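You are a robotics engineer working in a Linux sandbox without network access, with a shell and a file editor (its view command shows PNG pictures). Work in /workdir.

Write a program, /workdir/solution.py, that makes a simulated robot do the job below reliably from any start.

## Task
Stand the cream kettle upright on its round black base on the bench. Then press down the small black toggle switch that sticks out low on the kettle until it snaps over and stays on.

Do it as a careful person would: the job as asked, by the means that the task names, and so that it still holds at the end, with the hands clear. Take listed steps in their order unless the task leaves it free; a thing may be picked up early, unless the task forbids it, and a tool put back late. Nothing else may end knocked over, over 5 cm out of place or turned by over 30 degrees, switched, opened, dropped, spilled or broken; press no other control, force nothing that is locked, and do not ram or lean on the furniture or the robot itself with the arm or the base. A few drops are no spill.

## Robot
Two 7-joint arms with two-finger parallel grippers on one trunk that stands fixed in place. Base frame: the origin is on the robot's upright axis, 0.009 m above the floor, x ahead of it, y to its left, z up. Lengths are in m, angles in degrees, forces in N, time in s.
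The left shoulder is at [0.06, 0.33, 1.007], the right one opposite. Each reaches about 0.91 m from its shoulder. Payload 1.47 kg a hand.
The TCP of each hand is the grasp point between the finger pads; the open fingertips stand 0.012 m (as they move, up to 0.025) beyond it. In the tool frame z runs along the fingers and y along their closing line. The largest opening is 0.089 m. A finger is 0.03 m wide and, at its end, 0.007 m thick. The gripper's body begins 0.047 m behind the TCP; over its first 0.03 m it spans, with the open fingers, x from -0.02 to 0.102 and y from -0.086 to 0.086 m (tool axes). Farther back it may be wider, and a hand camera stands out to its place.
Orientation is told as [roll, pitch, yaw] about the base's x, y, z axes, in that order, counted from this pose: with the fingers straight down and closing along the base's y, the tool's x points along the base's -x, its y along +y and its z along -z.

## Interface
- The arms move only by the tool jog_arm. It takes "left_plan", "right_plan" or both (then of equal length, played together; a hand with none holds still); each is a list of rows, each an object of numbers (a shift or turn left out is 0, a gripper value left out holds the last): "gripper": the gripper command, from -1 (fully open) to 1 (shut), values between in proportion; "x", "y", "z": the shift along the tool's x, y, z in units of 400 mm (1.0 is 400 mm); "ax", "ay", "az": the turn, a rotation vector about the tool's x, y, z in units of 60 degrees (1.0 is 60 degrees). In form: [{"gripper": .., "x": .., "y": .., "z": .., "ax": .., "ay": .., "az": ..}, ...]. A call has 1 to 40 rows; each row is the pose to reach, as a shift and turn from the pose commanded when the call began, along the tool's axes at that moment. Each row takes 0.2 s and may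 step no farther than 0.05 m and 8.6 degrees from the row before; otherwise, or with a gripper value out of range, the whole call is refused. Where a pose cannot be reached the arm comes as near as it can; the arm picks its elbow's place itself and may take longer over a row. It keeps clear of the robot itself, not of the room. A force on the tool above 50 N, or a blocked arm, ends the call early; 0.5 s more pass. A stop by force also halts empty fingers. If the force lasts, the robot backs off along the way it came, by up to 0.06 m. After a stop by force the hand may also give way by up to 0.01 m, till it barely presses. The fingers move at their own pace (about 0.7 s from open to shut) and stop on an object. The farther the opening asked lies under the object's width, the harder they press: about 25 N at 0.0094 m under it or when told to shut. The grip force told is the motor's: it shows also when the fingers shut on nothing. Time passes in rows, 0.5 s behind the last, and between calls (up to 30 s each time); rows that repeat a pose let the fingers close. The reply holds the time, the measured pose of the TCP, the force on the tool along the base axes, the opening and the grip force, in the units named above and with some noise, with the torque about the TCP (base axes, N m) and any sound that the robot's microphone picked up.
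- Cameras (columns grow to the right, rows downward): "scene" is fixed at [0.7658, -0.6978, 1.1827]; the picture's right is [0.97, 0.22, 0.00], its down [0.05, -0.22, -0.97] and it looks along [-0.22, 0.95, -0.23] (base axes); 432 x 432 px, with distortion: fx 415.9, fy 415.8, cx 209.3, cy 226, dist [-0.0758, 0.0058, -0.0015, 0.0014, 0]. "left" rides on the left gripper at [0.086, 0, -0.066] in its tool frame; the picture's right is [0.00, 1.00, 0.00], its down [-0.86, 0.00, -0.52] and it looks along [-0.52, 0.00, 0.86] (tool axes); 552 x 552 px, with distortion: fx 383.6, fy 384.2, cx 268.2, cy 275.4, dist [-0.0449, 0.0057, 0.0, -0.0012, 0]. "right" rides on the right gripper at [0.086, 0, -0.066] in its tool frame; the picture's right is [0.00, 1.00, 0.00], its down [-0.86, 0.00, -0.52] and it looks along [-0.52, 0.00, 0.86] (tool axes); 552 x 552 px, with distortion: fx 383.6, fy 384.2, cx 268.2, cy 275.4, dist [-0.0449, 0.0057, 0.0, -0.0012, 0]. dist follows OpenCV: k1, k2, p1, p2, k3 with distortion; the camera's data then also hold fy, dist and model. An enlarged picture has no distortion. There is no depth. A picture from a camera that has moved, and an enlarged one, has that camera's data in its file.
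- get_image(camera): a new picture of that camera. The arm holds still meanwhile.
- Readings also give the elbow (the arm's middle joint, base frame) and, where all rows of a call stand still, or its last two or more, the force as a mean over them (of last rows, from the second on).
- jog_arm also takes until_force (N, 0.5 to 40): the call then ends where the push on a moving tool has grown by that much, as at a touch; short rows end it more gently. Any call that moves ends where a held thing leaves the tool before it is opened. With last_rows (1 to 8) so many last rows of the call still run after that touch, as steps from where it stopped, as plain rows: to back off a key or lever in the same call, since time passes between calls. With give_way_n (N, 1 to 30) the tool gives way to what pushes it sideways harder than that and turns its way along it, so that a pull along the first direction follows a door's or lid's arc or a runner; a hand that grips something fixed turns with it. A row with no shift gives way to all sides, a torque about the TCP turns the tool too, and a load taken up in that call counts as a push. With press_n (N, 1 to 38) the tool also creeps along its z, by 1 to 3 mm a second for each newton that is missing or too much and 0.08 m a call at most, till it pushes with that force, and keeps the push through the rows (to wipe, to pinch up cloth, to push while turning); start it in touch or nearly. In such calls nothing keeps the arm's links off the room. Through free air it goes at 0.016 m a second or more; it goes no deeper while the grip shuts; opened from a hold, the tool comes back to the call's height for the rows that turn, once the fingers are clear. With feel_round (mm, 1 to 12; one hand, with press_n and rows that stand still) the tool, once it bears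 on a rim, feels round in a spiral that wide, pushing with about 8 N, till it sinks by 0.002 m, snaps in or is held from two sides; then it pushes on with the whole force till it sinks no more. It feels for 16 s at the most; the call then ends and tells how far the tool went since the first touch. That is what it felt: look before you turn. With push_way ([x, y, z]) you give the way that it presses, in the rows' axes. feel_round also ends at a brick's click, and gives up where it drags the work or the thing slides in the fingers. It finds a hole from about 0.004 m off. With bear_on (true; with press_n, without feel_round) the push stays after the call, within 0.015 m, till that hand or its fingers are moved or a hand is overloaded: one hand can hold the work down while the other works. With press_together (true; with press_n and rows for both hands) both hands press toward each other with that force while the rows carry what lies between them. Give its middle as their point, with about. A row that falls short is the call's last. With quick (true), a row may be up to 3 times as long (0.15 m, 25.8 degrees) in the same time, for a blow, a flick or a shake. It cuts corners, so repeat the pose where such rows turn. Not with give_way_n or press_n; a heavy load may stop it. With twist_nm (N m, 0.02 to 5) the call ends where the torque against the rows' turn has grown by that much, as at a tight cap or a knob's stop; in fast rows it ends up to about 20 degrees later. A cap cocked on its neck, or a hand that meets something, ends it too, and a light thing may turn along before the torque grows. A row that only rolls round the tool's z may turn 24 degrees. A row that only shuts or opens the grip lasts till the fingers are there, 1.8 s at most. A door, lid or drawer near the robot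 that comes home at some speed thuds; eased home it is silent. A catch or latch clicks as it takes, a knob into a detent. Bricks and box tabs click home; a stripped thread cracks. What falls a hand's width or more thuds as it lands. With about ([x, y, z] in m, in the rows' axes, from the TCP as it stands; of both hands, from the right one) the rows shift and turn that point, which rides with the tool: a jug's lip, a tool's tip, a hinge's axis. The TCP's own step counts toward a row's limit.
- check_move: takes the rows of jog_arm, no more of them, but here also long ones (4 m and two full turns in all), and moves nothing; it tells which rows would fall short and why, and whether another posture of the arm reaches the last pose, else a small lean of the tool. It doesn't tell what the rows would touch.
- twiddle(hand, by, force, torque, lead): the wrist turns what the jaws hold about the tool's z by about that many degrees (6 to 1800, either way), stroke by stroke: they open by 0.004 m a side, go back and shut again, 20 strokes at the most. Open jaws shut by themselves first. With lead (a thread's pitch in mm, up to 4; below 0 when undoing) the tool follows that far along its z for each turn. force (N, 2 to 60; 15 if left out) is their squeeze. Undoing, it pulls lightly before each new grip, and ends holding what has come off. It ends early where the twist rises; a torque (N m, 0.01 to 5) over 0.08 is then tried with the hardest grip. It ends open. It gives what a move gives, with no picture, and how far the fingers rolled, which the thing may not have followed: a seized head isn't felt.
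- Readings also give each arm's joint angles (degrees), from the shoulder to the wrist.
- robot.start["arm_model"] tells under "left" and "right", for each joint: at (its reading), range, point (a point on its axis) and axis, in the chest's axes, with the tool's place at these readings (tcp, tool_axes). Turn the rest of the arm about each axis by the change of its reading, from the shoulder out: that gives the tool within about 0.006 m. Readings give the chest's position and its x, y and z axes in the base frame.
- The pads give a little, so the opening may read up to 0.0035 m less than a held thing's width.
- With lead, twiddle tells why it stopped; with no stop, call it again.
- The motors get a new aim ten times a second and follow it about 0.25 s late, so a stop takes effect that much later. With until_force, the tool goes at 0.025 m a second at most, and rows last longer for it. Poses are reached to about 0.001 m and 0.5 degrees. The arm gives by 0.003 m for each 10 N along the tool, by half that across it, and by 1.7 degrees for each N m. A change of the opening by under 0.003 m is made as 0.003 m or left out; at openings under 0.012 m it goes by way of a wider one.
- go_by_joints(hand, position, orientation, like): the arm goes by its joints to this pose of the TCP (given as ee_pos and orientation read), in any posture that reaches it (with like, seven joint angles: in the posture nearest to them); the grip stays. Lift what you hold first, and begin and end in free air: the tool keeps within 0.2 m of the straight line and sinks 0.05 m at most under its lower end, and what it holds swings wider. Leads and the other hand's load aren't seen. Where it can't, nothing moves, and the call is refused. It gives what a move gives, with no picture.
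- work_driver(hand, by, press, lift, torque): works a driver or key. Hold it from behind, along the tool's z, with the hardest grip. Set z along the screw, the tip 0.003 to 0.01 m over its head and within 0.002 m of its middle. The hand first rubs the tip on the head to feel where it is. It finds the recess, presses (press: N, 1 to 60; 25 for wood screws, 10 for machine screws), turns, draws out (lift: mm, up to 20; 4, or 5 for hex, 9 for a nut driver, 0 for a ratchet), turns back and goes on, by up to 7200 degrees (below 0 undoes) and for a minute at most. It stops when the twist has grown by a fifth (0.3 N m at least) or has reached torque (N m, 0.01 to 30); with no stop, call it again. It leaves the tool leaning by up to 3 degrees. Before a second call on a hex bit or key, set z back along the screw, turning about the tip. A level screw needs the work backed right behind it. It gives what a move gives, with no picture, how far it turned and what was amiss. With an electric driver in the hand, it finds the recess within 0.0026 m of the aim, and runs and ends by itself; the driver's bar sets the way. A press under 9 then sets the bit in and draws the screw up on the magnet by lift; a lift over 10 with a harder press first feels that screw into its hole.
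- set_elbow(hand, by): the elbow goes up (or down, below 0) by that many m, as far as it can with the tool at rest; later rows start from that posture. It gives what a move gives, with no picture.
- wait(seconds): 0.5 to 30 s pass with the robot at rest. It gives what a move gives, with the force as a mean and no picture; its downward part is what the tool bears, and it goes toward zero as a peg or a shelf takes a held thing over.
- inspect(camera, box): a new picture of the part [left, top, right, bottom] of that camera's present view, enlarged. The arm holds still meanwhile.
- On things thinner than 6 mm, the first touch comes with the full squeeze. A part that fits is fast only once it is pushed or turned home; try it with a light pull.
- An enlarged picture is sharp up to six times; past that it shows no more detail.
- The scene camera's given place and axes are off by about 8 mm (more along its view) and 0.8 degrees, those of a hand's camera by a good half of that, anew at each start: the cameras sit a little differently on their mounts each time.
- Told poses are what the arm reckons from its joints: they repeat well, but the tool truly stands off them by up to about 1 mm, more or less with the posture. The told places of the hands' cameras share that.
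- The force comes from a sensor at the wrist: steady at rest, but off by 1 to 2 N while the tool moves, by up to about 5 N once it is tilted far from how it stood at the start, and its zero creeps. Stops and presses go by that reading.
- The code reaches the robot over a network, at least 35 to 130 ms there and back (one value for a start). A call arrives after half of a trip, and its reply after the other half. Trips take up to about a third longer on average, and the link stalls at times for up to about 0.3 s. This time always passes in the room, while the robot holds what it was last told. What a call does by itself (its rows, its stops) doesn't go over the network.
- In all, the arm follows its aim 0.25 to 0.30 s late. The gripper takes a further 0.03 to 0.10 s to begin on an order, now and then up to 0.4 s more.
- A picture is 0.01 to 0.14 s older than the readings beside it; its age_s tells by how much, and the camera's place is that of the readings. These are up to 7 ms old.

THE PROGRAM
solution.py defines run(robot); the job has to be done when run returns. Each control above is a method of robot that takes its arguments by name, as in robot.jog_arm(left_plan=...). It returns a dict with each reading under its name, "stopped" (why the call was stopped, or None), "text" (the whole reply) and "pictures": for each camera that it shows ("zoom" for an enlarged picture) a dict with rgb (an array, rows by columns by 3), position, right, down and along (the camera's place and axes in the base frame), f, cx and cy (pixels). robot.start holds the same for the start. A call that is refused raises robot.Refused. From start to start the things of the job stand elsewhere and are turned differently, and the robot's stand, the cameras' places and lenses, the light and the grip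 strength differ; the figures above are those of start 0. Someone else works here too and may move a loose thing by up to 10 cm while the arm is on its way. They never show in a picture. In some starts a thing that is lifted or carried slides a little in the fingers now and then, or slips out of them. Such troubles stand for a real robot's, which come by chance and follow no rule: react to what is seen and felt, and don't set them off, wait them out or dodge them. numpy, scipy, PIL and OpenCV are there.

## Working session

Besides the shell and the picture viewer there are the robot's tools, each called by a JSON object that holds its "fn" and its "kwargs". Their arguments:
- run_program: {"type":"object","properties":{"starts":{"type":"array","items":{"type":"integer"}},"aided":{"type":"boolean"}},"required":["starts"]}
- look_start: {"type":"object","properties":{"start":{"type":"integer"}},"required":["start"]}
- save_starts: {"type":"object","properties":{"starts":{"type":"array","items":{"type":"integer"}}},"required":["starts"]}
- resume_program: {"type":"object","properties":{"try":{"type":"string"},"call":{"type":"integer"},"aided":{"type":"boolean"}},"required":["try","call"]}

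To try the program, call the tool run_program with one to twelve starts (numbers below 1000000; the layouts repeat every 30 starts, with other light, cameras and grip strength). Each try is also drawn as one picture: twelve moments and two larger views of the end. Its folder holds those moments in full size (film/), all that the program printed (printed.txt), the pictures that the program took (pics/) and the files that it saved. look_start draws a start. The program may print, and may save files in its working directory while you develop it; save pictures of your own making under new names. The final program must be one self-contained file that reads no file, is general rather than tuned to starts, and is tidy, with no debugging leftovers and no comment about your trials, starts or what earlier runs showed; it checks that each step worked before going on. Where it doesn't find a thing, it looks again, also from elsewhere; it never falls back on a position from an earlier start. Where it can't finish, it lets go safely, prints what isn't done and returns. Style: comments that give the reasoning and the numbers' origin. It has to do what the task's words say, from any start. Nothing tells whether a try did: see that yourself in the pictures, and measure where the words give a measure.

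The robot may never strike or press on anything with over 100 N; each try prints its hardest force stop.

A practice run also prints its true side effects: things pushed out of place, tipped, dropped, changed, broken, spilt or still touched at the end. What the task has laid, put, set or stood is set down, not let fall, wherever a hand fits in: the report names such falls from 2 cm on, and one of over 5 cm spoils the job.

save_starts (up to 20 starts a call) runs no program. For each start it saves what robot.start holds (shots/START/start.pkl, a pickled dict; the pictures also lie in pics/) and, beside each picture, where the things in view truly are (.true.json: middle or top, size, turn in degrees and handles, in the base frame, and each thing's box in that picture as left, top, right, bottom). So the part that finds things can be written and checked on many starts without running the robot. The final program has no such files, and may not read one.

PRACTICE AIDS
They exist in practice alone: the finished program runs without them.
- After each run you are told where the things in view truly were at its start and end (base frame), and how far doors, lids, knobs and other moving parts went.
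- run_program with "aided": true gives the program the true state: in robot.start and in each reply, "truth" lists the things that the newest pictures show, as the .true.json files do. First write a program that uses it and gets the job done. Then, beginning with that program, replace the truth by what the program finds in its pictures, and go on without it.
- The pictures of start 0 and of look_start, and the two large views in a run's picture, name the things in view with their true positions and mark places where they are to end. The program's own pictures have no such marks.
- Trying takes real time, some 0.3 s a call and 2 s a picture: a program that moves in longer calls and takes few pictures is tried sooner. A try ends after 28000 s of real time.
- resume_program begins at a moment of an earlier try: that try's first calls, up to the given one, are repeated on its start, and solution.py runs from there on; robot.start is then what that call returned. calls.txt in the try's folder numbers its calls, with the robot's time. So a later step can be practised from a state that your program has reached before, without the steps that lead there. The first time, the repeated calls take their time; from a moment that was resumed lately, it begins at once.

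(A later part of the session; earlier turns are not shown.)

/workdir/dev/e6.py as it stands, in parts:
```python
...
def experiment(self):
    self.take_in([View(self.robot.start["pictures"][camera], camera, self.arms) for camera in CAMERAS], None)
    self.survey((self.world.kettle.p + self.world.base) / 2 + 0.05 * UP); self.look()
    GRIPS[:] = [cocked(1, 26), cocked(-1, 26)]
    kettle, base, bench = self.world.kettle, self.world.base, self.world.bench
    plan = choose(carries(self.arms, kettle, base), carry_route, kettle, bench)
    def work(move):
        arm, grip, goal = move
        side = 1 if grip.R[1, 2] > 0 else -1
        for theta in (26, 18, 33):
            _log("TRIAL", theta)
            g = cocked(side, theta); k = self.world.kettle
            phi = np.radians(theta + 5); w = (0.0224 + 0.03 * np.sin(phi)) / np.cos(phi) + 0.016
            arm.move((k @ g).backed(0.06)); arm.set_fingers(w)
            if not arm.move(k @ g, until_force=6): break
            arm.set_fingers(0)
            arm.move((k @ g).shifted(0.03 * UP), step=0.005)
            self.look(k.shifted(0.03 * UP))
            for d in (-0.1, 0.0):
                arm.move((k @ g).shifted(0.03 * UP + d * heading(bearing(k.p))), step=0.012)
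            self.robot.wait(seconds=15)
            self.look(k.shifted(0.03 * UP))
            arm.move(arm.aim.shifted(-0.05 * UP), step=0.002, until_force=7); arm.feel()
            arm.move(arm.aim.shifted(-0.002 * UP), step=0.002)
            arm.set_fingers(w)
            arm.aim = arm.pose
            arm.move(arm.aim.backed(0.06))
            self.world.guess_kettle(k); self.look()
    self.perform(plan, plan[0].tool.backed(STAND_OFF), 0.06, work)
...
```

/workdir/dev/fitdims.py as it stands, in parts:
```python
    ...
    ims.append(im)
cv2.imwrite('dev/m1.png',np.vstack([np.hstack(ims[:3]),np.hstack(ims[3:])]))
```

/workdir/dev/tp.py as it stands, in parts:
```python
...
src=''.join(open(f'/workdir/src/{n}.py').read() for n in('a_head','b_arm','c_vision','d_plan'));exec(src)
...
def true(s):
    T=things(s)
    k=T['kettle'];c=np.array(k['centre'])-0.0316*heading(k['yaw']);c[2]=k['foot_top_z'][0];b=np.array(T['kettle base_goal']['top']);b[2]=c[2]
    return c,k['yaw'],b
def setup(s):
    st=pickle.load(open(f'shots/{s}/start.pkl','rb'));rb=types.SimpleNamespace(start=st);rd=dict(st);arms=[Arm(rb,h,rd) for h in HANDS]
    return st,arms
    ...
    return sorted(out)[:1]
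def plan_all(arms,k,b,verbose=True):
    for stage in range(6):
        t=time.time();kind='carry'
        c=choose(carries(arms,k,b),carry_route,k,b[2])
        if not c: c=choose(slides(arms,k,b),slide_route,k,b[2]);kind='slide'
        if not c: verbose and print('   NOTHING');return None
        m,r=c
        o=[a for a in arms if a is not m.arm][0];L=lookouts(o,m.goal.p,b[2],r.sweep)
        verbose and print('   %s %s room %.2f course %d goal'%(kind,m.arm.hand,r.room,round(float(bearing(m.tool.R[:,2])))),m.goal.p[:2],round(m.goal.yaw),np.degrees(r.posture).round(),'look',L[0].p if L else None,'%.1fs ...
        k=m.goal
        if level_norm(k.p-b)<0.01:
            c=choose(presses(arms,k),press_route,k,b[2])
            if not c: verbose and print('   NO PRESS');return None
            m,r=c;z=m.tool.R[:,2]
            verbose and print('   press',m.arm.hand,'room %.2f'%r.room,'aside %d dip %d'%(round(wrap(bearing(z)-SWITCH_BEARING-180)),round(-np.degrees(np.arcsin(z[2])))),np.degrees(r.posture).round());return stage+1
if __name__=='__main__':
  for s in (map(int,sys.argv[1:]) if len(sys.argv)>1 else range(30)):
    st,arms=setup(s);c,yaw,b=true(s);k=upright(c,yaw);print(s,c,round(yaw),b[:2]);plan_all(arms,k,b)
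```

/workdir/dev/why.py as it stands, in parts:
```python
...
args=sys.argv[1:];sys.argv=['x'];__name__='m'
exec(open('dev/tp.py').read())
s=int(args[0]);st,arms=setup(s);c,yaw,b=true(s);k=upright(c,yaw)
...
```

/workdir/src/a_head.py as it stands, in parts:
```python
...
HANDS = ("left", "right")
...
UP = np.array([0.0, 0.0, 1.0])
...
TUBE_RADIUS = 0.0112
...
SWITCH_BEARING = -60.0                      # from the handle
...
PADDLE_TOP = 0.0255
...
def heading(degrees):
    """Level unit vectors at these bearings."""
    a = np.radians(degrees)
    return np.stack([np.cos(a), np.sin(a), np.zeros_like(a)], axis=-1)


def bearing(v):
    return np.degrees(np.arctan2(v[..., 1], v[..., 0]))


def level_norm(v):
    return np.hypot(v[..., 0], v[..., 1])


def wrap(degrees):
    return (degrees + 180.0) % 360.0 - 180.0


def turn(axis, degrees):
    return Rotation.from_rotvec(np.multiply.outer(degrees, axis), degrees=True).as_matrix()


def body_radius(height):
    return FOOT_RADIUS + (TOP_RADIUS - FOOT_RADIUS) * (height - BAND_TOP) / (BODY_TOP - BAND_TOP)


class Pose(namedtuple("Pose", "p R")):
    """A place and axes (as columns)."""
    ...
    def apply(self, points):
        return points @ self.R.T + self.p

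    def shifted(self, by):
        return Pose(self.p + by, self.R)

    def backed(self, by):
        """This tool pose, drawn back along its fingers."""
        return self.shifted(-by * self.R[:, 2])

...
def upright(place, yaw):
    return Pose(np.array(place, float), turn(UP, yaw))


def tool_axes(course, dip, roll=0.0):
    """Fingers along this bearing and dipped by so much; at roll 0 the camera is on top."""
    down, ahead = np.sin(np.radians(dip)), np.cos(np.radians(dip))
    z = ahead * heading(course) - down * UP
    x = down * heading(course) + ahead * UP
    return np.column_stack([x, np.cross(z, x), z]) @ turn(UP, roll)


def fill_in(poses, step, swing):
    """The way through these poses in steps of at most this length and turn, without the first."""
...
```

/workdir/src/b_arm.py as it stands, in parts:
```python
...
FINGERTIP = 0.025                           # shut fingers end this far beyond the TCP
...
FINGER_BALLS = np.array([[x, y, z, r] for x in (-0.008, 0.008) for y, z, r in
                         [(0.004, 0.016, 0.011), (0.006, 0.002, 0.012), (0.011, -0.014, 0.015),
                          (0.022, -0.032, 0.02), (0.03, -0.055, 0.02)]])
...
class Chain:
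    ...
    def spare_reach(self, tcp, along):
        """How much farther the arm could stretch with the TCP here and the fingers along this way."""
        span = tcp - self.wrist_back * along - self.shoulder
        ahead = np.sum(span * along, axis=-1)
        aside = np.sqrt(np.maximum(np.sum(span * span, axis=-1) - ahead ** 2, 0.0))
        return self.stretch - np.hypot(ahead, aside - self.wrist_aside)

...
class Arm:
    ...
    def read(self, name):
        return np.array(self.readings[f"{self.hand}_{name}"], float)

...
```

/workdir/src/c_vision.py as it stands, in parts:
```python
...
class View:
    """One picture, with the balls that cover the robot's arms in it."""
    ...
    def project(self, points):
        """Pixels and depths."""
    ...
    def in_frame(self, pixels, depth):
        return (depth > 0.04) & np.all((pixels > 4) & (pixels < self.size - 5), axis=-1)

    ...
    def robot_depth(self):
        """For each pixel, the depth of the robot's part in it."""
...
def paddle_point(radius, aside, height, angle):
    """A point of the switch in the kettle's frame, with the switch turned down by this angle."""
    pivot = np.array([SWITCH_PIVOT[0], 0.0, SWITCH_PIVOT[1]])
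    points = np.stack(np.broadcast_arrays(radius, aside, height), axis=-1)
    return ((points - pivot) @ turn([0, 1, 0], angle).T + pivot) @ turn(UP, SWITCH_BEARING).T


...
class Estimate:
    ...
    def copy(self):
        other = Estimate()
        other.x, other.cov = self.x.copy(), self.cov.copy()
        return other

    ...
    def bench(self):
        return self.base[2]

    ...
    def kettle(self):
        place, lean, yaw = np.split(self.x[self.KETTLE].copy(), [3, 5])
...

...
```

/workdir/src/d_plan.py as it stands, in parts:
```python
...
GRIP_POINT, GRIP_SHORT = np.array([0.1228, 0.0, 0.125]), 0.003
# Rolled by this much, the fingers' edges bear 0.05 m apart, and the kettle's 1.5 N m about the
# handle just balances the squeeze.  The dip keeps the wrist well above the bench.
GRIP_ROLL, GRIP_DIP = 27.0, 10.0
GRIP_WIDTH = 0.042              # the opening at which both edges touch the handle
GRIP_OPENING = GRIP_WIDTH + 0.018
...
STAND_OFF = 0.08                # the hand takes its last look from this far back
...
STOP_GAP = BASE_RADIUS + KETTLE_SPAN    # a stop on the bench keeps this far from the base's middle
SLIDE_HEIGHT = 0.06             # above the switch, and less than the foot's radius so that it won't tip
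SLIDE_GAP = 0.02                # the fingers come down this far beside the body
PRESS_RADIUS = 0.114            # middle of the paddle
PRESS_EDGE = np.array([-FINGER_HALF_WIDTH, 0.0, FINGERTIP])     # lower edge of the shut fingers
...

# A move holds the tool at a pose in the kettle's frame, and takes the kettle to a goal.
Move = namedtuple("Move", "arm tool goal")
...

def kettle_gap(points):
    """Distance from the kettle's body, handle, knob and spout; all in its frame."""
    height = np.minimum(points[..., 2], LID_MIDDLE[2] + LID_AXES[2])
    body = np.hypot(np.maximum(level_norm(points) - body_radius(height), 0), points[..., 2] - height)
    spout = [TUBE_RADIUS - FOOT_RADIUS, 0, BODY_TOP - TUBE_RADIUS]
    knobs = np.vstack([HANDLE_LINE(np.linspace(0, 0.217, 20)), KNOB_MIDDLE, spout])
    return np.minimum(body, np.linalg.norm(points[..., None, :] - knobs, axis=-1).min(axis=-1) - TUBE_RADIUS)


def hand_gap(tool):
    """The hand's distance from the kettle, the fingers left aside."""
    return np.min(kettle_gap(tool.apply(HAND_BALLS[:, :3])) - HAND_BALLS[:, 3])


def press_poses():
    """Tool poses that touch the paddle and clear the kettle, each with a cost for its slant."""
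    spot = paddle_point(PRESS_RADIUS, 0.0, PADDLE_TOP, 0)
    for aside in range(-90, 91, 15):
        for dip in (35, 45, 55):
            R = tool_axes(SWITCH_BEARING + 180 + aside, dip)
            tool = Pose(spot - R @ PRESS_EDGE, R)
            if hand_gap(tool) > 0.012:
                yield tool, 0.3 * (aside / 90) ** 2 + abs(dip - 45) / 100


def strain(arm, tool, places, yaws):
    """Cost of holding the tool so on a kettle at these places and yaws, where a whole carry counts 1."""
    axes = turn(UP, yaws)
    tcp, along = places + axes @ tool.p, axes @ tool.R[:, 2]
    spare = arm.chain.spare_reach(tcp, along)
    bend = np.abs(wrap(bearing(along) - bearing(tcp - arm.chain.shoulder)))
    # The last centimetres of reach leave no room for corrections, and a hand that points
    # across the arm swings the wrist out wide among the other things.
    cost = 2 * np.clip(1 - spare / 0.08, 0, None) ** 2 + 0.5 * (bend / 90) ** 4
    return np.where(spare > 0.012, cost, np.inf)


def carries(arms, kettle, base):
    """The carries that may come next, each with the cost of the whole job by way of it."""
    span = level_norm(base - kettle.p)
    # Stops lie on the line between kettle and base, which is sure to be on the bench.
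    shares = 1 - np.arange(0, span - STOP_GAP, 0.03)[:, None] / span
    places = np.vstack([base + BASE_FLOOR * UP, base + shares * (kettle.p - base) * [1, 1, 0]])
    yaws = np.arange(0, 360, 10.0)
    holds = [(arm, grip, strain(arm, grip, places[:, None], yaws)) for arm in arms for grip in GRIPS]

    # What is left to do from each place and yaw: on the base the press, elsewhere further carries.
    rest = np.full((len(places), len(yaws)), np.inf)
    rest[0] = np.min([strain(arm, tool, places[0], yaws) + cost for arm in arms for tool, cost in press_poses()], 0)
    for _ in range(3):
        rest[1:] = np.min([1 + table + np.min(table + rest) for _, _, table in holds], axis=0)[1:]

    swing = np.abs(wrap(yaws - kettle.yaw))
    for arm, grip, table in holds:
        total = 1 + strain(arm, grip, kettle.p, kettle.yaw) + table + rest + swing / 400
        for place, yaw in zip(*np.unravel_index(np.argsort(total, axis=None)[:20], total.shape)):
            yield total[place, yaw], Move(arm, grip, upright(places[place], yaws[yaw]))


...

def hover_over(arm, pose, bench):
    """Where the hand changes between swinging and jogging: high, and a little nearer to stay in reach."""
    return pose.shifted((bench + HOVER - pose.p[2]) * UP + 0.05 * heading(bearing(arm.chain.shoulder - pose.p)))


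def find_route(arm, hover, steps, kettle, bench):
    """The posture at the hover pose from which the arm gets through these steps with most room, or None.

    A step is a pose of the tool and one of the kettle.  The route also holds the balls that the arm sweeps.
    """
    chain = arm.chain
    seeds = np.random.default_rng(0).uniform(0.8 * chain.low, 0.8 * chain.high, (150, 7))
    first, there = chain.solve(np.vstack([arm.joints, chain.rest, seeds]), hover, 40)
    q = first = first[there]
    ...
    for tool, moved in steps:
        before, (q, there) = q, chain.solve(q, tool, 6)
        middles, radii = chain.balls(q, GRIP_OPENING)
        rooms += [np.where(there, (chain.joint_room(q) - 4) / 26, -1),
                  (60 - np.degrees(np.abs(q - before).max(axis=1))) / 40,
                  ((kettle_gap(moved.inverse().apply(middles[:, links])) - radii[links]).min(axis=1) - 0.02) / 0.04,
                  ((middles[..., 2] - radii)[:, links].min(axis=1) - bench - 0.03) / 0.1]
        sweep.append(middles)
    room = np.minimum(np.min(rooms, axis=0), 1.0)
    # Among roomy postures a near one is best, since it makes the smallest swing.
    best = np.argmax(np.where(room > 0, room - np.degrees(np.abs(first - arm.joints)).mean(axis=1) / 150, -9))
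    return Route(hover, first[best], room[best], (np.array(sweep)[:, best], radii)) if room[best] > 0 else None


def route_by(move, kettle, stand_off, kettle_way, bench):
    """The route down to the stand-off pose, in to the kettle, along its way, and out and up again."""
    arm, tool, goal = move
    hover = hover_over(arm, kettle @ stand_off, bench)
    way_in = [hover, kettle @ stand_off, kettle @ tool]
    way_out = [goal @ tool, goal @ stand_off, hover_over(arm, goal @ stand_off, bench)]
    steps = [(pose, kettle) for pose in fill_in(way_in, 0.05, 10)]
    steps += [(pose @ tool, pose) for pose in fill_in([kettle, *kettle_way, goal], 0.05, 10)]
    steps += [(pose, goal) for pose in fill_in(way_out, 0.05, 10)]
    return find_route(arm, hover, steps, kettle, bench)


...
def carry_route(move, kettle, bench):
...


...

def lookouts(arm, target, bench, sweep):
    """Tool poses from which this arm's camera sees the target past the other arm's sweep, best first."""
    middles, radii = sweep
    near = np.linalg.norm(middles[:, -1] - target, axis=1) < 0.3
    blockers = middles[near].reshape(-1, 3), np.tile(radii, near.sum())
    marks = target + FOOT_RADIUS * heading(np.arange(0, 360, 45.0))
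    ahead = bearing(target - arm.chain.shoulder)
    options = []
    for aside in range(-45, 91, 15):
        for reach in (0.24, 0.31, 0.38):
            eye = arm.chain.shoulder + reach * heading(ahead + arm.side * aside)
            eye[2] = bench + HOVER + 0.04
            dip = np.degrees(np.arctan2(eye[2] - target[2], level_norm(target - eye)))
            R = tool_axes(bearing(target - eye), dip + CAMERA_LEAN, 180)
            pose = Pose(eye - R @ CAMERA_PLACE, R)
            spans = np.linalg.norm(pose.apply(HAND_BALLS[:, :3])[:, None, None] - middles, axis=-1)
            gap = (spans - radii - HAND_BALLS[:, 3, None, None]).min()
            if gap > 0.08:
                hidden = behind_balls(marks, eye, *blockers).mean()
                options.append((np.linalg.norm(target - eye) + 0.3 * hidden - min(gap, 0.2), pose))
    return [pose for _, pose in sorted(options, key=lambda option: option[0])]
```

```bash
cd /workdir && cat > dev/why2.py <<'EOF'
import sys
args=sys.argv[1:];sys.argv=['x'];__name__='m'
exec(open('dev/tp.py').read())
i=src.index('def find_route');j=src.index('def route_by')
exec(src[i:j].replace("    room = np.minimum(np.min(rooms","    global RO,FI;RO=np.array(rooms);FI=first\n    room = np.minimum(np.min(rooms"))
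s=int(args[0]);st,arms=setup(s);c,yaw,b=true(s);k=upright(c,yaw)
O=sorted(carries(arms,k,b),key=lambda o:o[0])[:40]
for cost,m in O[:12:3]:
    if not np.isfinite(cost): break
    carry_route(m,k,b[2])
    print('%.2f'%cost,m.arm.hand,m.goal.p[:2],round(m.goal.yaw),RO.shape)
    mn=RO.min(0)
    for i in np.argsort(-mn)[:3]:
        r=RO[:,i].argmin();n=(len(RO)-23)//4
        print('    ',np.degrees(FI[i]).round(),'%.2f'%mn[i],('swing',r) if r<23 else (['joint','jump','kettle','bench'][(r-23)%4],(r-23)//4,n))
EOF
for s in 19 12; do OMP_NUM_THREADS=1 python3 dev/why2.py $s; done
```

```text
2.20 left [ 0.79 -0.12] 120 (123, 70)
     [ 100.  -26. -108.   96.   61.   56.  -72.] -1.00 ('joint', np.int64(11), 25)
     [ 100.  -26. -107.   96.   61.   55.  -72.] -1.00 ('joint', np.int64(11), 25)
     [ 99. -76. -73. 100. -20.  37. -25.] -1.00 ('joint', np.int64(13), 25)
2.36 left [0.72 0.12] 120 (123, 70)
     [-153.  -83.   65.  100.  175.  131.  -41.] -0.15 ('swing', np.int64(0))
     [ 100.  -26. -108.   96.   61.   56.  -72.] -1.00 ('joint', np.int64(12), 25)
     [ 99. -76. -73. 100. -20.  37. -25.] -1.00 ('joint', np.int64(17), 25)
2.40 left [0.71 0.15] 130 (127, 70)
     [-153.  -83.   65.  100.  175.  131.  -41.] -0.15 ('swing', np.int64(0))
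     [ 100.  -26. -108.   96.   61.   56.  -72.] -1.00 ('joint', np.int64(12), 26)
     [ 99. -76. -73. 100. -20.  37. -25.] -1.00 ('joint', np.int64(17), 26)
2.43 left [0.69 0.21] 130 (127, 70)
     [-153.  -83.   65.  100.  175.  131.  -41.] -0.15 ('swing', np.int64(0))
     [ 100.  -26. -108.   96.   61.   56.  -72.] -1.00 ('joint', np.int64(13), 26)
     [ 99. -76. -73. 100. -20.  37. -25.] -1.00 ('joint', np.int64(17), 26)
1.36 left [ 0.73 -0.05] 120 (115, 90)
     [ 14. -32. -30. 150. -34. -21.  41.] 0.21 ('bench', np.int64(6), 23)
     [  9. -30. -28. 149. -43. -23.  50.] 0.19 ('bench', np.int64(6), 23)
     [  7. -29. -27. 148. -47. -24.  54.] 0.18 ('bench', np.int64(6), 23)
1.49 left [ 0.73 -0.05] 140 (115, 90)
     [  70.   50. -127.  136.  -61.  -78.  111.] -0.72 ('swing', np.int64(7))
     [  62.   57. -126.  135.  -57.  -85.  116.] -0.78 ('swing', np.int64(5))
     [  81.   41. -131.  137.  -64.  -69.  104.] -0.88 ('swing', np.int64(7))
2.19 left [0.68 0.21] 130 (107, 90)
     [  62.  -72.  -56.  141. -113.   31.   89.] 0.25 ('joint', np.int64(6), 21)
     [ 21. -35. -31. 152. -14. -20.  22.] 0.23 ('jump', np.int64(12), 21)
     [ 14. -32. -30. 150. -34. -21.  41.] 0.21 ('bench', np.int64(6), 21)
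2.25 left [0.68 0.21] 140 (111, 90)
     [ 21. -35. -31. 152. -14. -20.  22.] 0.27 ('jump', np.int64(12), 22)
     [  62.  -72.  -56.  141. -113.   31.   89.] 0.25 ('joint', np.int64(6), 22)
     [ 14. -32. -30. 150. -34. -21.  41.] 0.12 ('joint', np.int64(21), 22)
```

```bash
cd /workdir && python3 - <<'EOF'
p='/workdir/src/d_plan.py'; s=open(p).read()
def sub(a,b,new):
    global s
    i=s.index(a); j=s.index(b,i); s=s[:i]+new+s[j:]
sub("# Rolled by this much","GRIP_WIDTH",'''# Rolled by this much, the fingers' edges bear 0.05 m apart, and the kettle's 1.5 N m about the
# handle just balances the squeeze.  A little dip keeps the wrist well above the bench.
GRIP_ROLL, GRIP_DIPS = 27.0, (10.0, 0.0, 22.0)
''')
sub("SLIDE_HEIGHT =","PRESS_RADIUS",'''# A push turns the kettle at the handle's upper corner, which a hand reaches over the lid.  The foot's
# friction acts about 0.07 m from its middle, which puts the centre of that turn 0.04 m toward the spout.
PUSH_POINT, PUSH_PIVOT = np.array([0.115, 0.0, 0.158]), np.array([-0.04, 0.0, 0.0])
PUSH_GAP = 0.02                 # the fingers come down this far beside the handle
''')
sub("# A move holds the tool","def kettle_gap",'''# A move takes the tool from a stand-off pose to a pose at the kettle, both in the kettle's frame,
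# and the kettle to a goal.
Move = namedtuple("Move", "arm stand_off tool goal")
Route = namedtuple("Route", "hover posture room sweep")


''')
sub("def press_poses","def strain",'''def grip_poses():
    """Tool poses on the handle from either side, with the camera on top and leaning outward; each with a cost."""
    for side in (1, -1):
        for dip in GRIP_DIPS:
            yield Pose(GRIP_POINT, tool_axes(90 * side, dip, GRIP_ROLL * side)).backed(GRIP_SHORT), abs(dip - GRIP_DIPS[0]) / 40


def push_poses(side):
    """Tool poses whose shut fingers touch the handle on this side, and nothing else; each with a cost."""
    tip = PUSH_POINT + [0, side * (TUBE_RADIUS + 0.008), 0]
    links = FINGER_BALLS[FINGER_BALLS[:, 2] < 0]
    links = np.vstack([links, links * [1, -1, 1, 1]])
    for aside in range(15, 91, 15):
        for dip in (30, 45, 60):
            tool = Pose(tip, tool_axes(-side * aside, dip)).backed(FINGERTIP - 0.008)
            if hand_gap(tool) > 0.008 and np.min(kettle_gap(tool.apply(links[:, :3])) - links[:, 3]) > 0:
                yield tool, abs(aside - 60) / 200


def press_poses():
    """Tool poses that touch the paddle and clear the kettle, each with a cost for its slant."""
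    spot = paddle_point(PRESS_RADIUS, 0.0, PADDLE_TOP, 0)
    for aside in range(-90, 91, 15):
        for dip in (35, 45, 55):
            R = tool_axes(SWITCH_BEARING + 180 + aside, dip)
            tool = Pose(spot - R @ PRESS_EDGE, R)
            if hand_gap(tool) > 0.012:
                yield tool, 0.3 * (aside / 90) ** 2 + abs(dip - 45) / 100


''')
sub("    holds = [(arm, grip","def hover_over",'''    holds = [(arm, grip, 1 + cost, strain(arm, grip, places[:, None], yaws))
             for arm in arms for grip, cost in grip_poses()]

    # What is left to do from each place and yaw: on the base the press, elsewhere further carries.
    rest = np.full((len(places), len(yaws)), np.inf)
    rest[0] = np.min([strain(arm, tool, places[0], yaws) + cost for arm in arms for tool, cost in press_poses()], 0)
    for _ in range(3):
        rest[1:] = np.min([cost + table + np.min(table + rest) for _, _, cost, table in holds], axis=0)[1:]

    swing = np.abs(wrap(yaws - kettle.yaw))
    rest[(level_norm(places - kettle.p)[:, None] < 0.004) & (swing < 20)] = np.inf      # that would change nothing
    for arm, grip, cost, table in holds:
        total = cost + strain(arm, grip, kettle.p, kettle.yaw) + table + rest + swing / 400
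        for place, yaw in zip(*np.unravel_index(np.argsort(total, axis=None)[:16], total.shape)):
            yield total[place, yaw], Move(arm, grip.backed(STAND_OFF), grip, upright(places[place], yaws[yaw]))


def pushes(arms, kettle, base):
    """Ways to turn the kettle where it stands, for a handle that points away from the arms."""
    for side in (1, -1):
        poses = list(push_poses(side))
        for swing in (25, 40, 55):
            R = turn(UP, -side * swing)
            goal = kettle @ Pose(PUSH_PIVOT - R @ PUSH_PIVOT, R)
            # Where one push is not enough, the best is the one that brings the handle nearest.
            rest = min(min(cost for cost, _ in carries(arms, goal, base)), 20 * level_norm(goal.apply(PUSH_POINT)))
            for arm in arms:
                for tool, cost in poses:
                    cost += strain(arm, tool, np.array([kettle.p, goal.p]), np.array([kettle.yaw, goal.yaw])).sum()
                    stand_off = tool.shifted([0, side * PUSH_GAP, 0]).backed(STAND_OFF)
                    yield cost + rest + swing / 200, Move(arm, stand_off, tool, goal)


def presses(arms, kettle, base):
    for arm in arms:
        for tool, cost in press_poses():
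            yield strain(arm, tool, kettle.p, kettle.yaw) + cost, Move(arm, tool.backed(STAND_OFF), tool, kettle)


''')
sub("def route_by","def lookouts",'''def route_of(move, kettle, bench):
    """The route down to the stand-off pose, in to the kettle, with it to the goal, and out and up again."""
    arm, stand_off, tool, goal = move
    hover = hover_over(arm, kettle @ stand_off, bench)
    way_in = [hover, kettle @ stand_off, kettle @ tool]
    way_out = [goal @ tool, goal @ stand_off, hover_over(arm, goal @ stand_off, bench)]
    steps = [(pose, kettle) for pose in fill_in(way_in, 0.05, 10)]
    steps += [(pose @ tool, pose) for pose in fill_in([kettle, goal], 0.04, 8)]
    steps += [(pose, goal) for pose in fill_in(way_out, 0.05, 10)]
    return find_route(arm, hover, steps, kettle, bench)


def choose(options, kettle, bench):
    """The move with the least sum of cost and want of room, and its route; or None."""
    best, least = None, np.inf
    for cost, move in sorted(options, key=lambda option: option[0])[:60]:
        if cost >= least - 0.2:             # no later one can be much better
            break
        route = route_of(move, kettle, bench)
        if route and cost + 1 - route.room < least:
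            best, least = (move, route), cost + 1 - route.room
    return best


''')
open(p,'w').write(s)

p='/workdir/dev/tp.py'; s=open(p).read()
sub("def plan_all","if __name__",'''def plan_all(arms,k,b):
    out=[]
    for stage in range(7):
        t=time.time();on=level_norm(k.p-b)<0.01
        for kind in ([presses] if on else [])+[carries,pushes]:
            c=choose(kind(arms,k,b),k,b[2])
            if c: break
        if not c: return out+['NOTHING']
        m,r=c;z=m.tool.R[:,2]
        o=[a for a in arms if a is not m.arm][0];L=lookouts(o,(m.goal.p+k.p)/2,b[2],r.sweep)
        out.append('%s %s c%d d%d room %.2f%s%s %.0fs'%(kind.__name__[:4],m.arm.hand[0],round(float(bearing(z))),round(-np.degrees(np.arcsin(z[2]))),r.room,'' if kind is presses else ' ->(%.2f %.2f) %d'%(*m.goal.p[:2],round(m.goal.yaw)),'' if L else ' NOLOOK',time.time()-t))
        k=m.goal
        if kind is presses: return out
    return out+['LOOP']
''')
s=s.replace("print(s,c,round(yaw),b[:2]);plan_all(arms,k,b)","print(s,c[:2],round(yaw),b[:2],' | '.join(plan_all(arms,k,b)),flush=True)")
open(p,'w').write(s)
EOF
(OMP_NUM_THREADS=1 timeout 550 python3 dev/tp.py $(seq 0 2 29) > /tmp/a.txt 2>&1 & OMP_NUM_THREADS=1 timeout 550 python3 dev/tp.py $(seq 1 2 29) > /tmp/b.txt 2>&1; wait); cat /tmp/a.txt /tmp/b.txt | sort -n
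```

```text
0 [0.74 0.16] -40 [ 0.68 -0.14] carr r c90 d10 room 1.00 ->(0.68 -0.14) -60 0s | pres r c105 d45 room 1.00 0s
1 [0.77 0.08] -171 [ 0.75 -0.17] carr l c90 d10 room 0.68 ->(0.75 -0.17) -170 1s | pres l c120 d45 room 1.00 0s
2 [0.7  0.21] -114 [ 0.71 -0.12] carr r c90 d10 room 0.99 ->(0.71 -0.12) -110 1s | pres r c120 d45 room 1.00 0s
3 [0.77 0.3 ] -127 [ 0.64 -0.04] carr l c90 d10 room 0.80 ->(0.64 -0.04) -150 1s | pres l c120 d45 room 1.00 0s
4 [0.88 0.2 ] -101 [ 0.91 -0.2 ] carr l c90 d10 room 0.86 ->(0.89 0.08) -110 0s | carr r c90 d10 room 0.89 ->(0.91 -0.20) -110 0s | pres r c120 d45 room 1.00 0s
5 [0.7  0.15] -156 [ 0.78 -0.13] carr l c90 d22 room 0.67 ->(0.78 -0.13) -150 3s | pres l c120 d45 room 1.00 0s
6 [0.8  0.04] -173 [ 0.85 -0.23] carr r c-90 d10 room 0.99 ->(0.85 -0.23) 170 0s | pres r c180 d45 room 1.00 0s
7 [ 0.67 -0.01] -165 [ 0.73 -0.29] carr r c-90 d10 room 1.00 ->(0.73 -0.29) 160 1s | pres r c165 d45 room 1.00 0s
8 [ 0.7  -0.06] 88 [ 0.78 -0.35] carr r c-90 d22 room 0.73 ->(0.78 -0.35) 130 3s | pres r c-165 d45 room 1.00 0s
9 [0.72 0.15] -69 [ 0.77 -0.3 ] carr r c90 d10 room 0.91 ->(0.77 -0.30) -100 1s | pres r c120 d45 room 1.00 0s
10 [ 0.68 -0.08] -10 [ 0.7  -0.34] carr r c90 d10 room 1.00 ->(0.70 -0.34) -80 0s | pres r c105 d45 room 1.00 0s
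11 [0.91 0.2 ] -85 [ 0.72 -0.28] NOTHING
12 [0.66 0.27] 87 [ 0.73 -0.05] carr l c-90 d22 room 0.87 ->(0.73 -0.05) 120 2s | pres l c-165 d45 room 1.00 0s
13 [0.68 0.18] -58 [ 0.79 -0.29] carr r c90 d10 room 0.79 ->(0.79 -0.29) -70 1s | pres r c105 d45 room 1.00 0s
14 [0.76 0.08] 126 [ 0.7  -0.24] carr r c-90 d10 room 0.73 ->(0.70 -0.24) 150 1s | pres l c150 d45 room 1.00 0s
15 [ 0.8  -0.05] -81 [ 0.58 -0.2 ] carr r c90 d10 room 0.85 ->(0.58 -0.20) -140 2s | pres l c120 d45 room 1.00 0s
16 [0.81 0.11] 50 [ 0.67 -0.2 ] carr l c-90 d10 room 1.00 ->(0.67 -0.20) 40 1s | pres r c30 d45 room 1.00 0s
17 [0.75 0.14] -13 [ 0.68 -0.17] NOTHING
18 [0.62 0.29] -74 [ 0.85 -0.09] carr r c90 d10 room 0.87 ->(0.85 -0.09) -80 0s | pres r c120 d45 room 1.00 0s
19 [0.69 0.23] 37 [ 0.79 -0.12] carr l c-90 d22 room 0.83 ->(0.72 0.12) 110 5s | carr r c-90 d22 room 0.98 ->(0.79 -0.12) 160 2s | pres l c150 d45 room 1.00 0s
20 [0.88 0.08] -164 [ 0.69 -0.17] carr l c90 d10 room 0.79 ->(0.69 -0.17) 180 1s | pres l c120 d45 room 1.00 0s
21 [0.69 0.08] -75 [ 0.62 -0.23] carr l c90 d10 room 1.00 ->(0.62 -0.23) -120 2s | pres r c120 d45 room 0.86 0s
22 [0.62 0.17] -35 [ 0.61 -0.14] carr r c90 d10 room 1.00 ->(0.61 -0.14) -60 0s | pres r c105 d45 room 1.00 0s
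23 [ 0.77 -0.  ] 173 [ 0.67 -0.23] carr r c-90 d10 room 1.00 ->(0.67 -0.23) 150 0s | pres l c135 d45 room 1.00 0s
24 [0.69 0.19] 109 [ 0.63 -0.15] carr l c-90 d10 room 0.71 ->(0.63 -0.15) 110 1s | pres l c180 d45 room 1.00 0s
25 [0.59 0.21] 174 [ 0.84 -0.02] carr r c-90 d10 room 0.66 ->(0.84 -0.02) 170 1s | pres l c150 d45 room 1.00 0s
26 [0.8  0.08] -119 [ 0.62 -0.21] carr r c90 d10 room 0.84 ->(0.62 -0.21) -130 2s | pres r c120 d45 room 0.92 0s
27 [ 0.72 -0.44] 37 [ 0.38 -0.66] carr r c-90 d10 room 1.00 ->(0.38 -0.66) -10 4s | pres r c30 d45 room 1.00 0s
28 [0.8  0.14] 170 [ 0.8  -0.23] carr r c-90 d10 room 0.77 ->(0.80 -0.23) 170 0s | pres r c165 d45 room 1.00 0s
29 [0.79 0.22] -137 [ 0.67 -0.15] carr l c90 d10 room 0.76 ->(0.67 -0.15) 180 2s | pres l c120 d45 room 1.00 0s
```

```bash
cd /workdir && cat > dev/why.py <<'EOF'
import sys
args=sys.argv[1:];sys.argv=['x'];__name__='m'
exec(open('dev/tp.py').read())
for side in (1,):
  for t,c in push_poses(side): z=t.R[:,2];print('push',round(float(bearing(z))),round(-np.degrees(np.arcsin(z[2]))),'%.3f'%hand_gap(t),end='; ')
print()
for s in map(int,args):
  st,arms=setup(s);c,yaw,b=true(s);k=upright(c,yaw);print(s)
  for a in arms:
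    print(a.hand,'grips',[round(float(a.chain.spare_reach((k@g).p,(k@g).R[:,2])),3) for g,_ in grip_poses()])
    for side in(1,-1): print('   push',side,[round(float(a.chain.spare_reach((k@g).p,(k@g).R[:,2])),3) for g,_ in push_poses(side)])
  for cost,m in sorted(pushes(arms,k,b),key=lambda o:o[0])[:4]: print('%.2f'%cost,m.arm.hand,m.goal.p,round(m.goal.yaw))
EOF
OMP_NUM_THREADS=1 python3 dev/why.py 11 17
```

```text
push -60 30 0.010; push -60 45 0.010; push -75 30 0.030; push -75 45 0.026; push -75 60 0.026; push -90 30 0.048; push -90 45 0.041; push -90 60 0.036; 
11
left grips [0.011, 0.012, 0.005, -0.458, -0.465, -0.439]
   push 1 [-0.379, -0.352, -0.423, -0.387, -0.34, -0.455, -0.411, -0.357]
   push -1 [0.033, -0.004, 0.034, -0.003, -0.058, 0.022, -0.014, -0.067]
right grips [-0.043, -0.042, -0.048, -0.514, -0.521, -0.494]
   push 1 [-0.527, -0.479, -0.529, -0.482, -0.423, -0.514, -0.47, -0.415]
   push -1 [-0.102, -0.129, -0.062, -0.095, -0.141, -0.036, -0.072, -0.124]
inf left [0.89 0.2  0.85] -110
inf left [0.89 0.2  0.85] -110
inf left [0.89 0.2  0.85] -110
inf left [0.89 0.2  0.85] -110
17
left grips [-0.159, -0.161, -0.157, -0.14, -0.142, -0.139]
   push 1 [-0.025, -0.048, -0.083, -0.095, -0.111, -0.145, -0.146, -0.147]
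   push -1 [-0.042, -0.062, -0.102, -0.111, -0.122, -0.164, -0.161, -0.158]
right grips [-0.063, -0.062, -0.071, -0.404, -0.408, -0.392]
   push 1 [-0.296, -0.286, -0.354, -0.334, -0.307, -0.405, -0.375, -0.337]
   push -1 [0.001, -0.036, -0.023, -0.057, -0.104, -0.062, -0.09, -0.128]
inf left [0.74 0.12 0.85] -38
inf left [0.74 0.12 0.85] -38
inf left [0.74 0.12 0.85] -38
inf left [0.74 0.12 0.85] -38
```

```bash
cd /workdir && cat > dev/cover.py <<'EOF'
import sys
sys.argv=['x'];__name__='m'
exec(open('dev/tp.py').read())
import functools
_g=list(grip_poses());_p=list(press_poses());grip_poses=lambda:_g;press_poses=lambda:_p
_pp={s:list(push_poses(s)) for s in(1,-1)};push_poses=lambda s:_pp[s]
st,arms=setup(0)
L=[true(s) for s in range(30) if s!=27]
def feasible(k,b): return np.isfinite(min(c for c,_ in carries(arms,k,b)))
def slide_ok(k,b,lim,gap):
    to=bearing(b-k.p)
    for course in np.arange(0,360,15):
        for length in (0.04,0.07,0.1,0.13,0.16,0.2):
            g=k.shifted(length*heading(course));a=np.radians(course-to)
            off=length*abs(np.sin(a)) if np.cos(a)>0 else length
            if off>lim or level_norm(g.p-b)<gap: continue
            back=course+180-k.yaw
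            if abs(wrap(back))<25: continue
            ok=False
            for aside in(90,65,40,-40,-65,-90):
                spot=(body_radius(.06)+.015)*heading(back)+.06*UP
                tool=Pose(spot,tool_axes(back+180-aside,30,90*np.sign(aside))).backed(.012)
                if hand_gap(tool)>0 and any(np.isfinite(strain(a,tool,np.array([k.p,g.p]),k.yaw).sum()) for a in arms): ok=True;break
            if ok and feasible(g,b): return True
    return False
rng=np.random.default_rng(1);n=0;res=[]
t=time.time()
while time.time()-t<500 and n<400:
    c,_,b=L[rng.integers(len(L))];c=c+np.r_[rng.normal(0,.02,2),0];k=upright(c,rng.uniform(-180,180));n+=1
    if level_norm(c-b)<.235: n-=1;continue
    if feasible(k,b): res.append('direct');continue
    p=any(c<10 for c,_ in pushes(arms,k,b));s1=slide_ok(k,b,.035,.19);s2=s1 or slide_ok(k,b,.2,.19)
    res.append('push%d corridor%d free%d'%(p,s1,s2));
    if not s1: print(c[:2],round(k.yaw),b[:2],res[-1],flush=True)
import collections;print(n,collections.Counter(res))
EOF
OMP_NUM_THREADS=1 timeout 570 python3 dev/cover.py | tail -40
```

```text
[0.78 0.03] -2 [ 0.67 -0.23] push0 corridor0 free1
[0.76 0.04] -1 [ 0.7  -0.24] push0 corridor0 free1
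[0.78 0.1 ] -12 [ 0.62 -0.21] push0 corridor0 free1
[0.81 0.12] 15 [ 0.8  -0.23] push0 corridor0 free1
[0.8  0.02] -22 [ 0.85 -0.23] push0 corridor0 free1
[ 0.78 -0.01] -10 [ 0.67 -0.23] push0 corridor0 free1
[0.86 0.21] 22 [ 0.91 -0.2 ] push0 corridor0 free0
[0.89 0.25] 19 [ 0.91 -0.2 ] push0 corridor0 free0
[0.92 0.05] -47 [ 0.69 -0.17] push0 corridor0 free0
[0.87 0.12] -10 [ 0.69 -0.17] push0 corridor0 free0
[0.88 0.2 ] 9 [ 0.91 -0.2 ] push0 corridor0 free0
[0.83 0.16] 11 [ 0.8  -0.23] push0 corridor0 free1
[0.94 0.12] 5 [ 0.69 -0.17] push0 corridor0 free0
[0.8  0.07] -9 [ 0.85 -0.23] push0 corridor0 free1
[0.88 0.12] 50 [ 0.69 -0.17] push0 corridor0 free0
[0.91 0.2 ] -60 [ 0.91 -0.2 ] push0 corridor0 free1
[0.91 0.2 ] 63 [ 0.91 -0.2 ] push0 corridor0 free0
[0.86 0.25] 7 [ 0.91 -0.2 ] push0 corridor0 free0
[0.82 0.01] 34 [ 0.85 -0.23] push0 corridor0 free1
[0.76 0.1 ] -16 [ 0.75 -0.17] push0 corridor0 free1
[0.77 0.15] 10 [ 0.8  -0.23] push0 corridor0 free1
[0.75 0.13] -4 [ 0.68 -0.14] push0 corridor0 free1
[0.9  0.19] 40 [ 0.72 -0.28] push0 corridor0 free0
[0.7  0.23] -12 [ 0.79 -0.12] push0 corridor0 free1
[0.77 0.08] 5 [ 0.75 -0.17] push0 corridor0 free1
[0.77 0.07] -11 [ 0.67 -0.2 ] push0 corridor0 free1
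[0.85 0.11] 39 [ 0.69 -0.17] push0 corridor0 free0
[0.73 0.16] -10 [ 0.78 -0.13] push0 corridor0 free1
[0.7  0.15] -1 [ 0.77 -0.3 ] push0 corridor0 free1
[0.79 0.28] -11 [ 0.64 -0.04] push0 corridor0 free1
[0.89 0.19] -14 [ 0.91 -0.2 ] push0 corridor0 free0
[ 0.8  -0.07] 34 [ 0.58 -0.2 ] push0 corridor0 free1
[0.9 0.2] -51 [ 0.72 -0.28] push0 corridor0 free0
[0.85 0.19] 5 [ 0.91 -0.2 ] push0 corridor0 free0
[0.8  0.12] -14 [ 0.75 -0.17] push0 corridor0 free1
[0.79 0.09] -10 [ 0.67 -0.2 ] push0 corridor0 free1
[0.8  0.25] -18 [ 0.67 -0.15] push0 corridor0 free1
[0.86 0.05] 12 [ 0.69 -0.17] push0 corridor0 free0
[0.89 0.12] 9 [ 0.69 -0.17] push0 corridor0 free0
400 Counter({'direct': 326, 'push0 corridor0 free1': 28, 'push0 corridor1 free1': 24, 'push0 corridor0 free0': 19, 'push1 corridor1 free1': 3})
```

```bash
cd /workdir && cat > dev/bare.py <<'EOF'
import sys
args=sys.argv[1:];sys.argv=['x'];__name__='m'
exec(open('dev/tp.py').read())
tiles=[]
for s in map(int,args):
    st,arms=setup(s);c,yaw,b=true(s);k=upright(c,yaw)
    x,y=np.meshgrid(np.arange(1.15,0.3,-0.004),np.arange(0.6,-0.7,-0.004),indexing='ij');P=np.stack([x,y,0*x+c[2]],-1)
    acc=np.zeros(x.shape+(3,));n=np.zeros(x.shape);bad=np.zeros(x.shape)
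    for cam in HANDS:
        v=View(st['pictures'][cam],cam,arms);rgb=cv2.GaussianBlur(np.asarray(st['pictures'][cam]['rgb'],np.float32),(0,0),1.5)
        px,d=v.project(P);ij=np.clip(np.rint(px),0,v.size-1).astype(int);ok=v.in_frame(px,d)&(d<v.robot_depth()[ij[...,1],ij[...,0]])
        g=rgb.mean(2);white=np.median(rgb[g>np.percentile(g,80)],axis=0);r=rgb/white;m=r.mean(2)
        tint=np.ptp(r,axis=2)/(m+1e-3);bare=(tint<0.12)&(m>0.5)
        acc+=rgb[ij[...,1],ij[...,0]]*ok[...,None];n+=ok;bad+=ok&~bare[ij[...,1],ij[...,0]]
    im=(acc/np.maximum(n,1)[...,None]).astype(np.uint8)[...,::-1].copy();mk=np.where((bad>0)[...,None],[0,0,200],np.where((n>0)[...,None],[255,255,255],[0,0,0])).astype(np.uint8)
    t=np.vstack([im,mk]);cv2.putText(t,str(s),(3,14),0,0.5,(0,255,255),1);tiles.append(t)
while len(tiles)%5: tiles.append(0*t)
cv2.imwrite('dev/m1.png',np.vstack([np.hstack(tiles[i:i+5]) for i in range(0,len(tiles),5)]))
EOF
OMP_NUM_THREADS=1 python3 dev/bare.py 0 3 4 8 11 12 14 17 19 22 23 25 27 28 29
```

```text
(no output)
```

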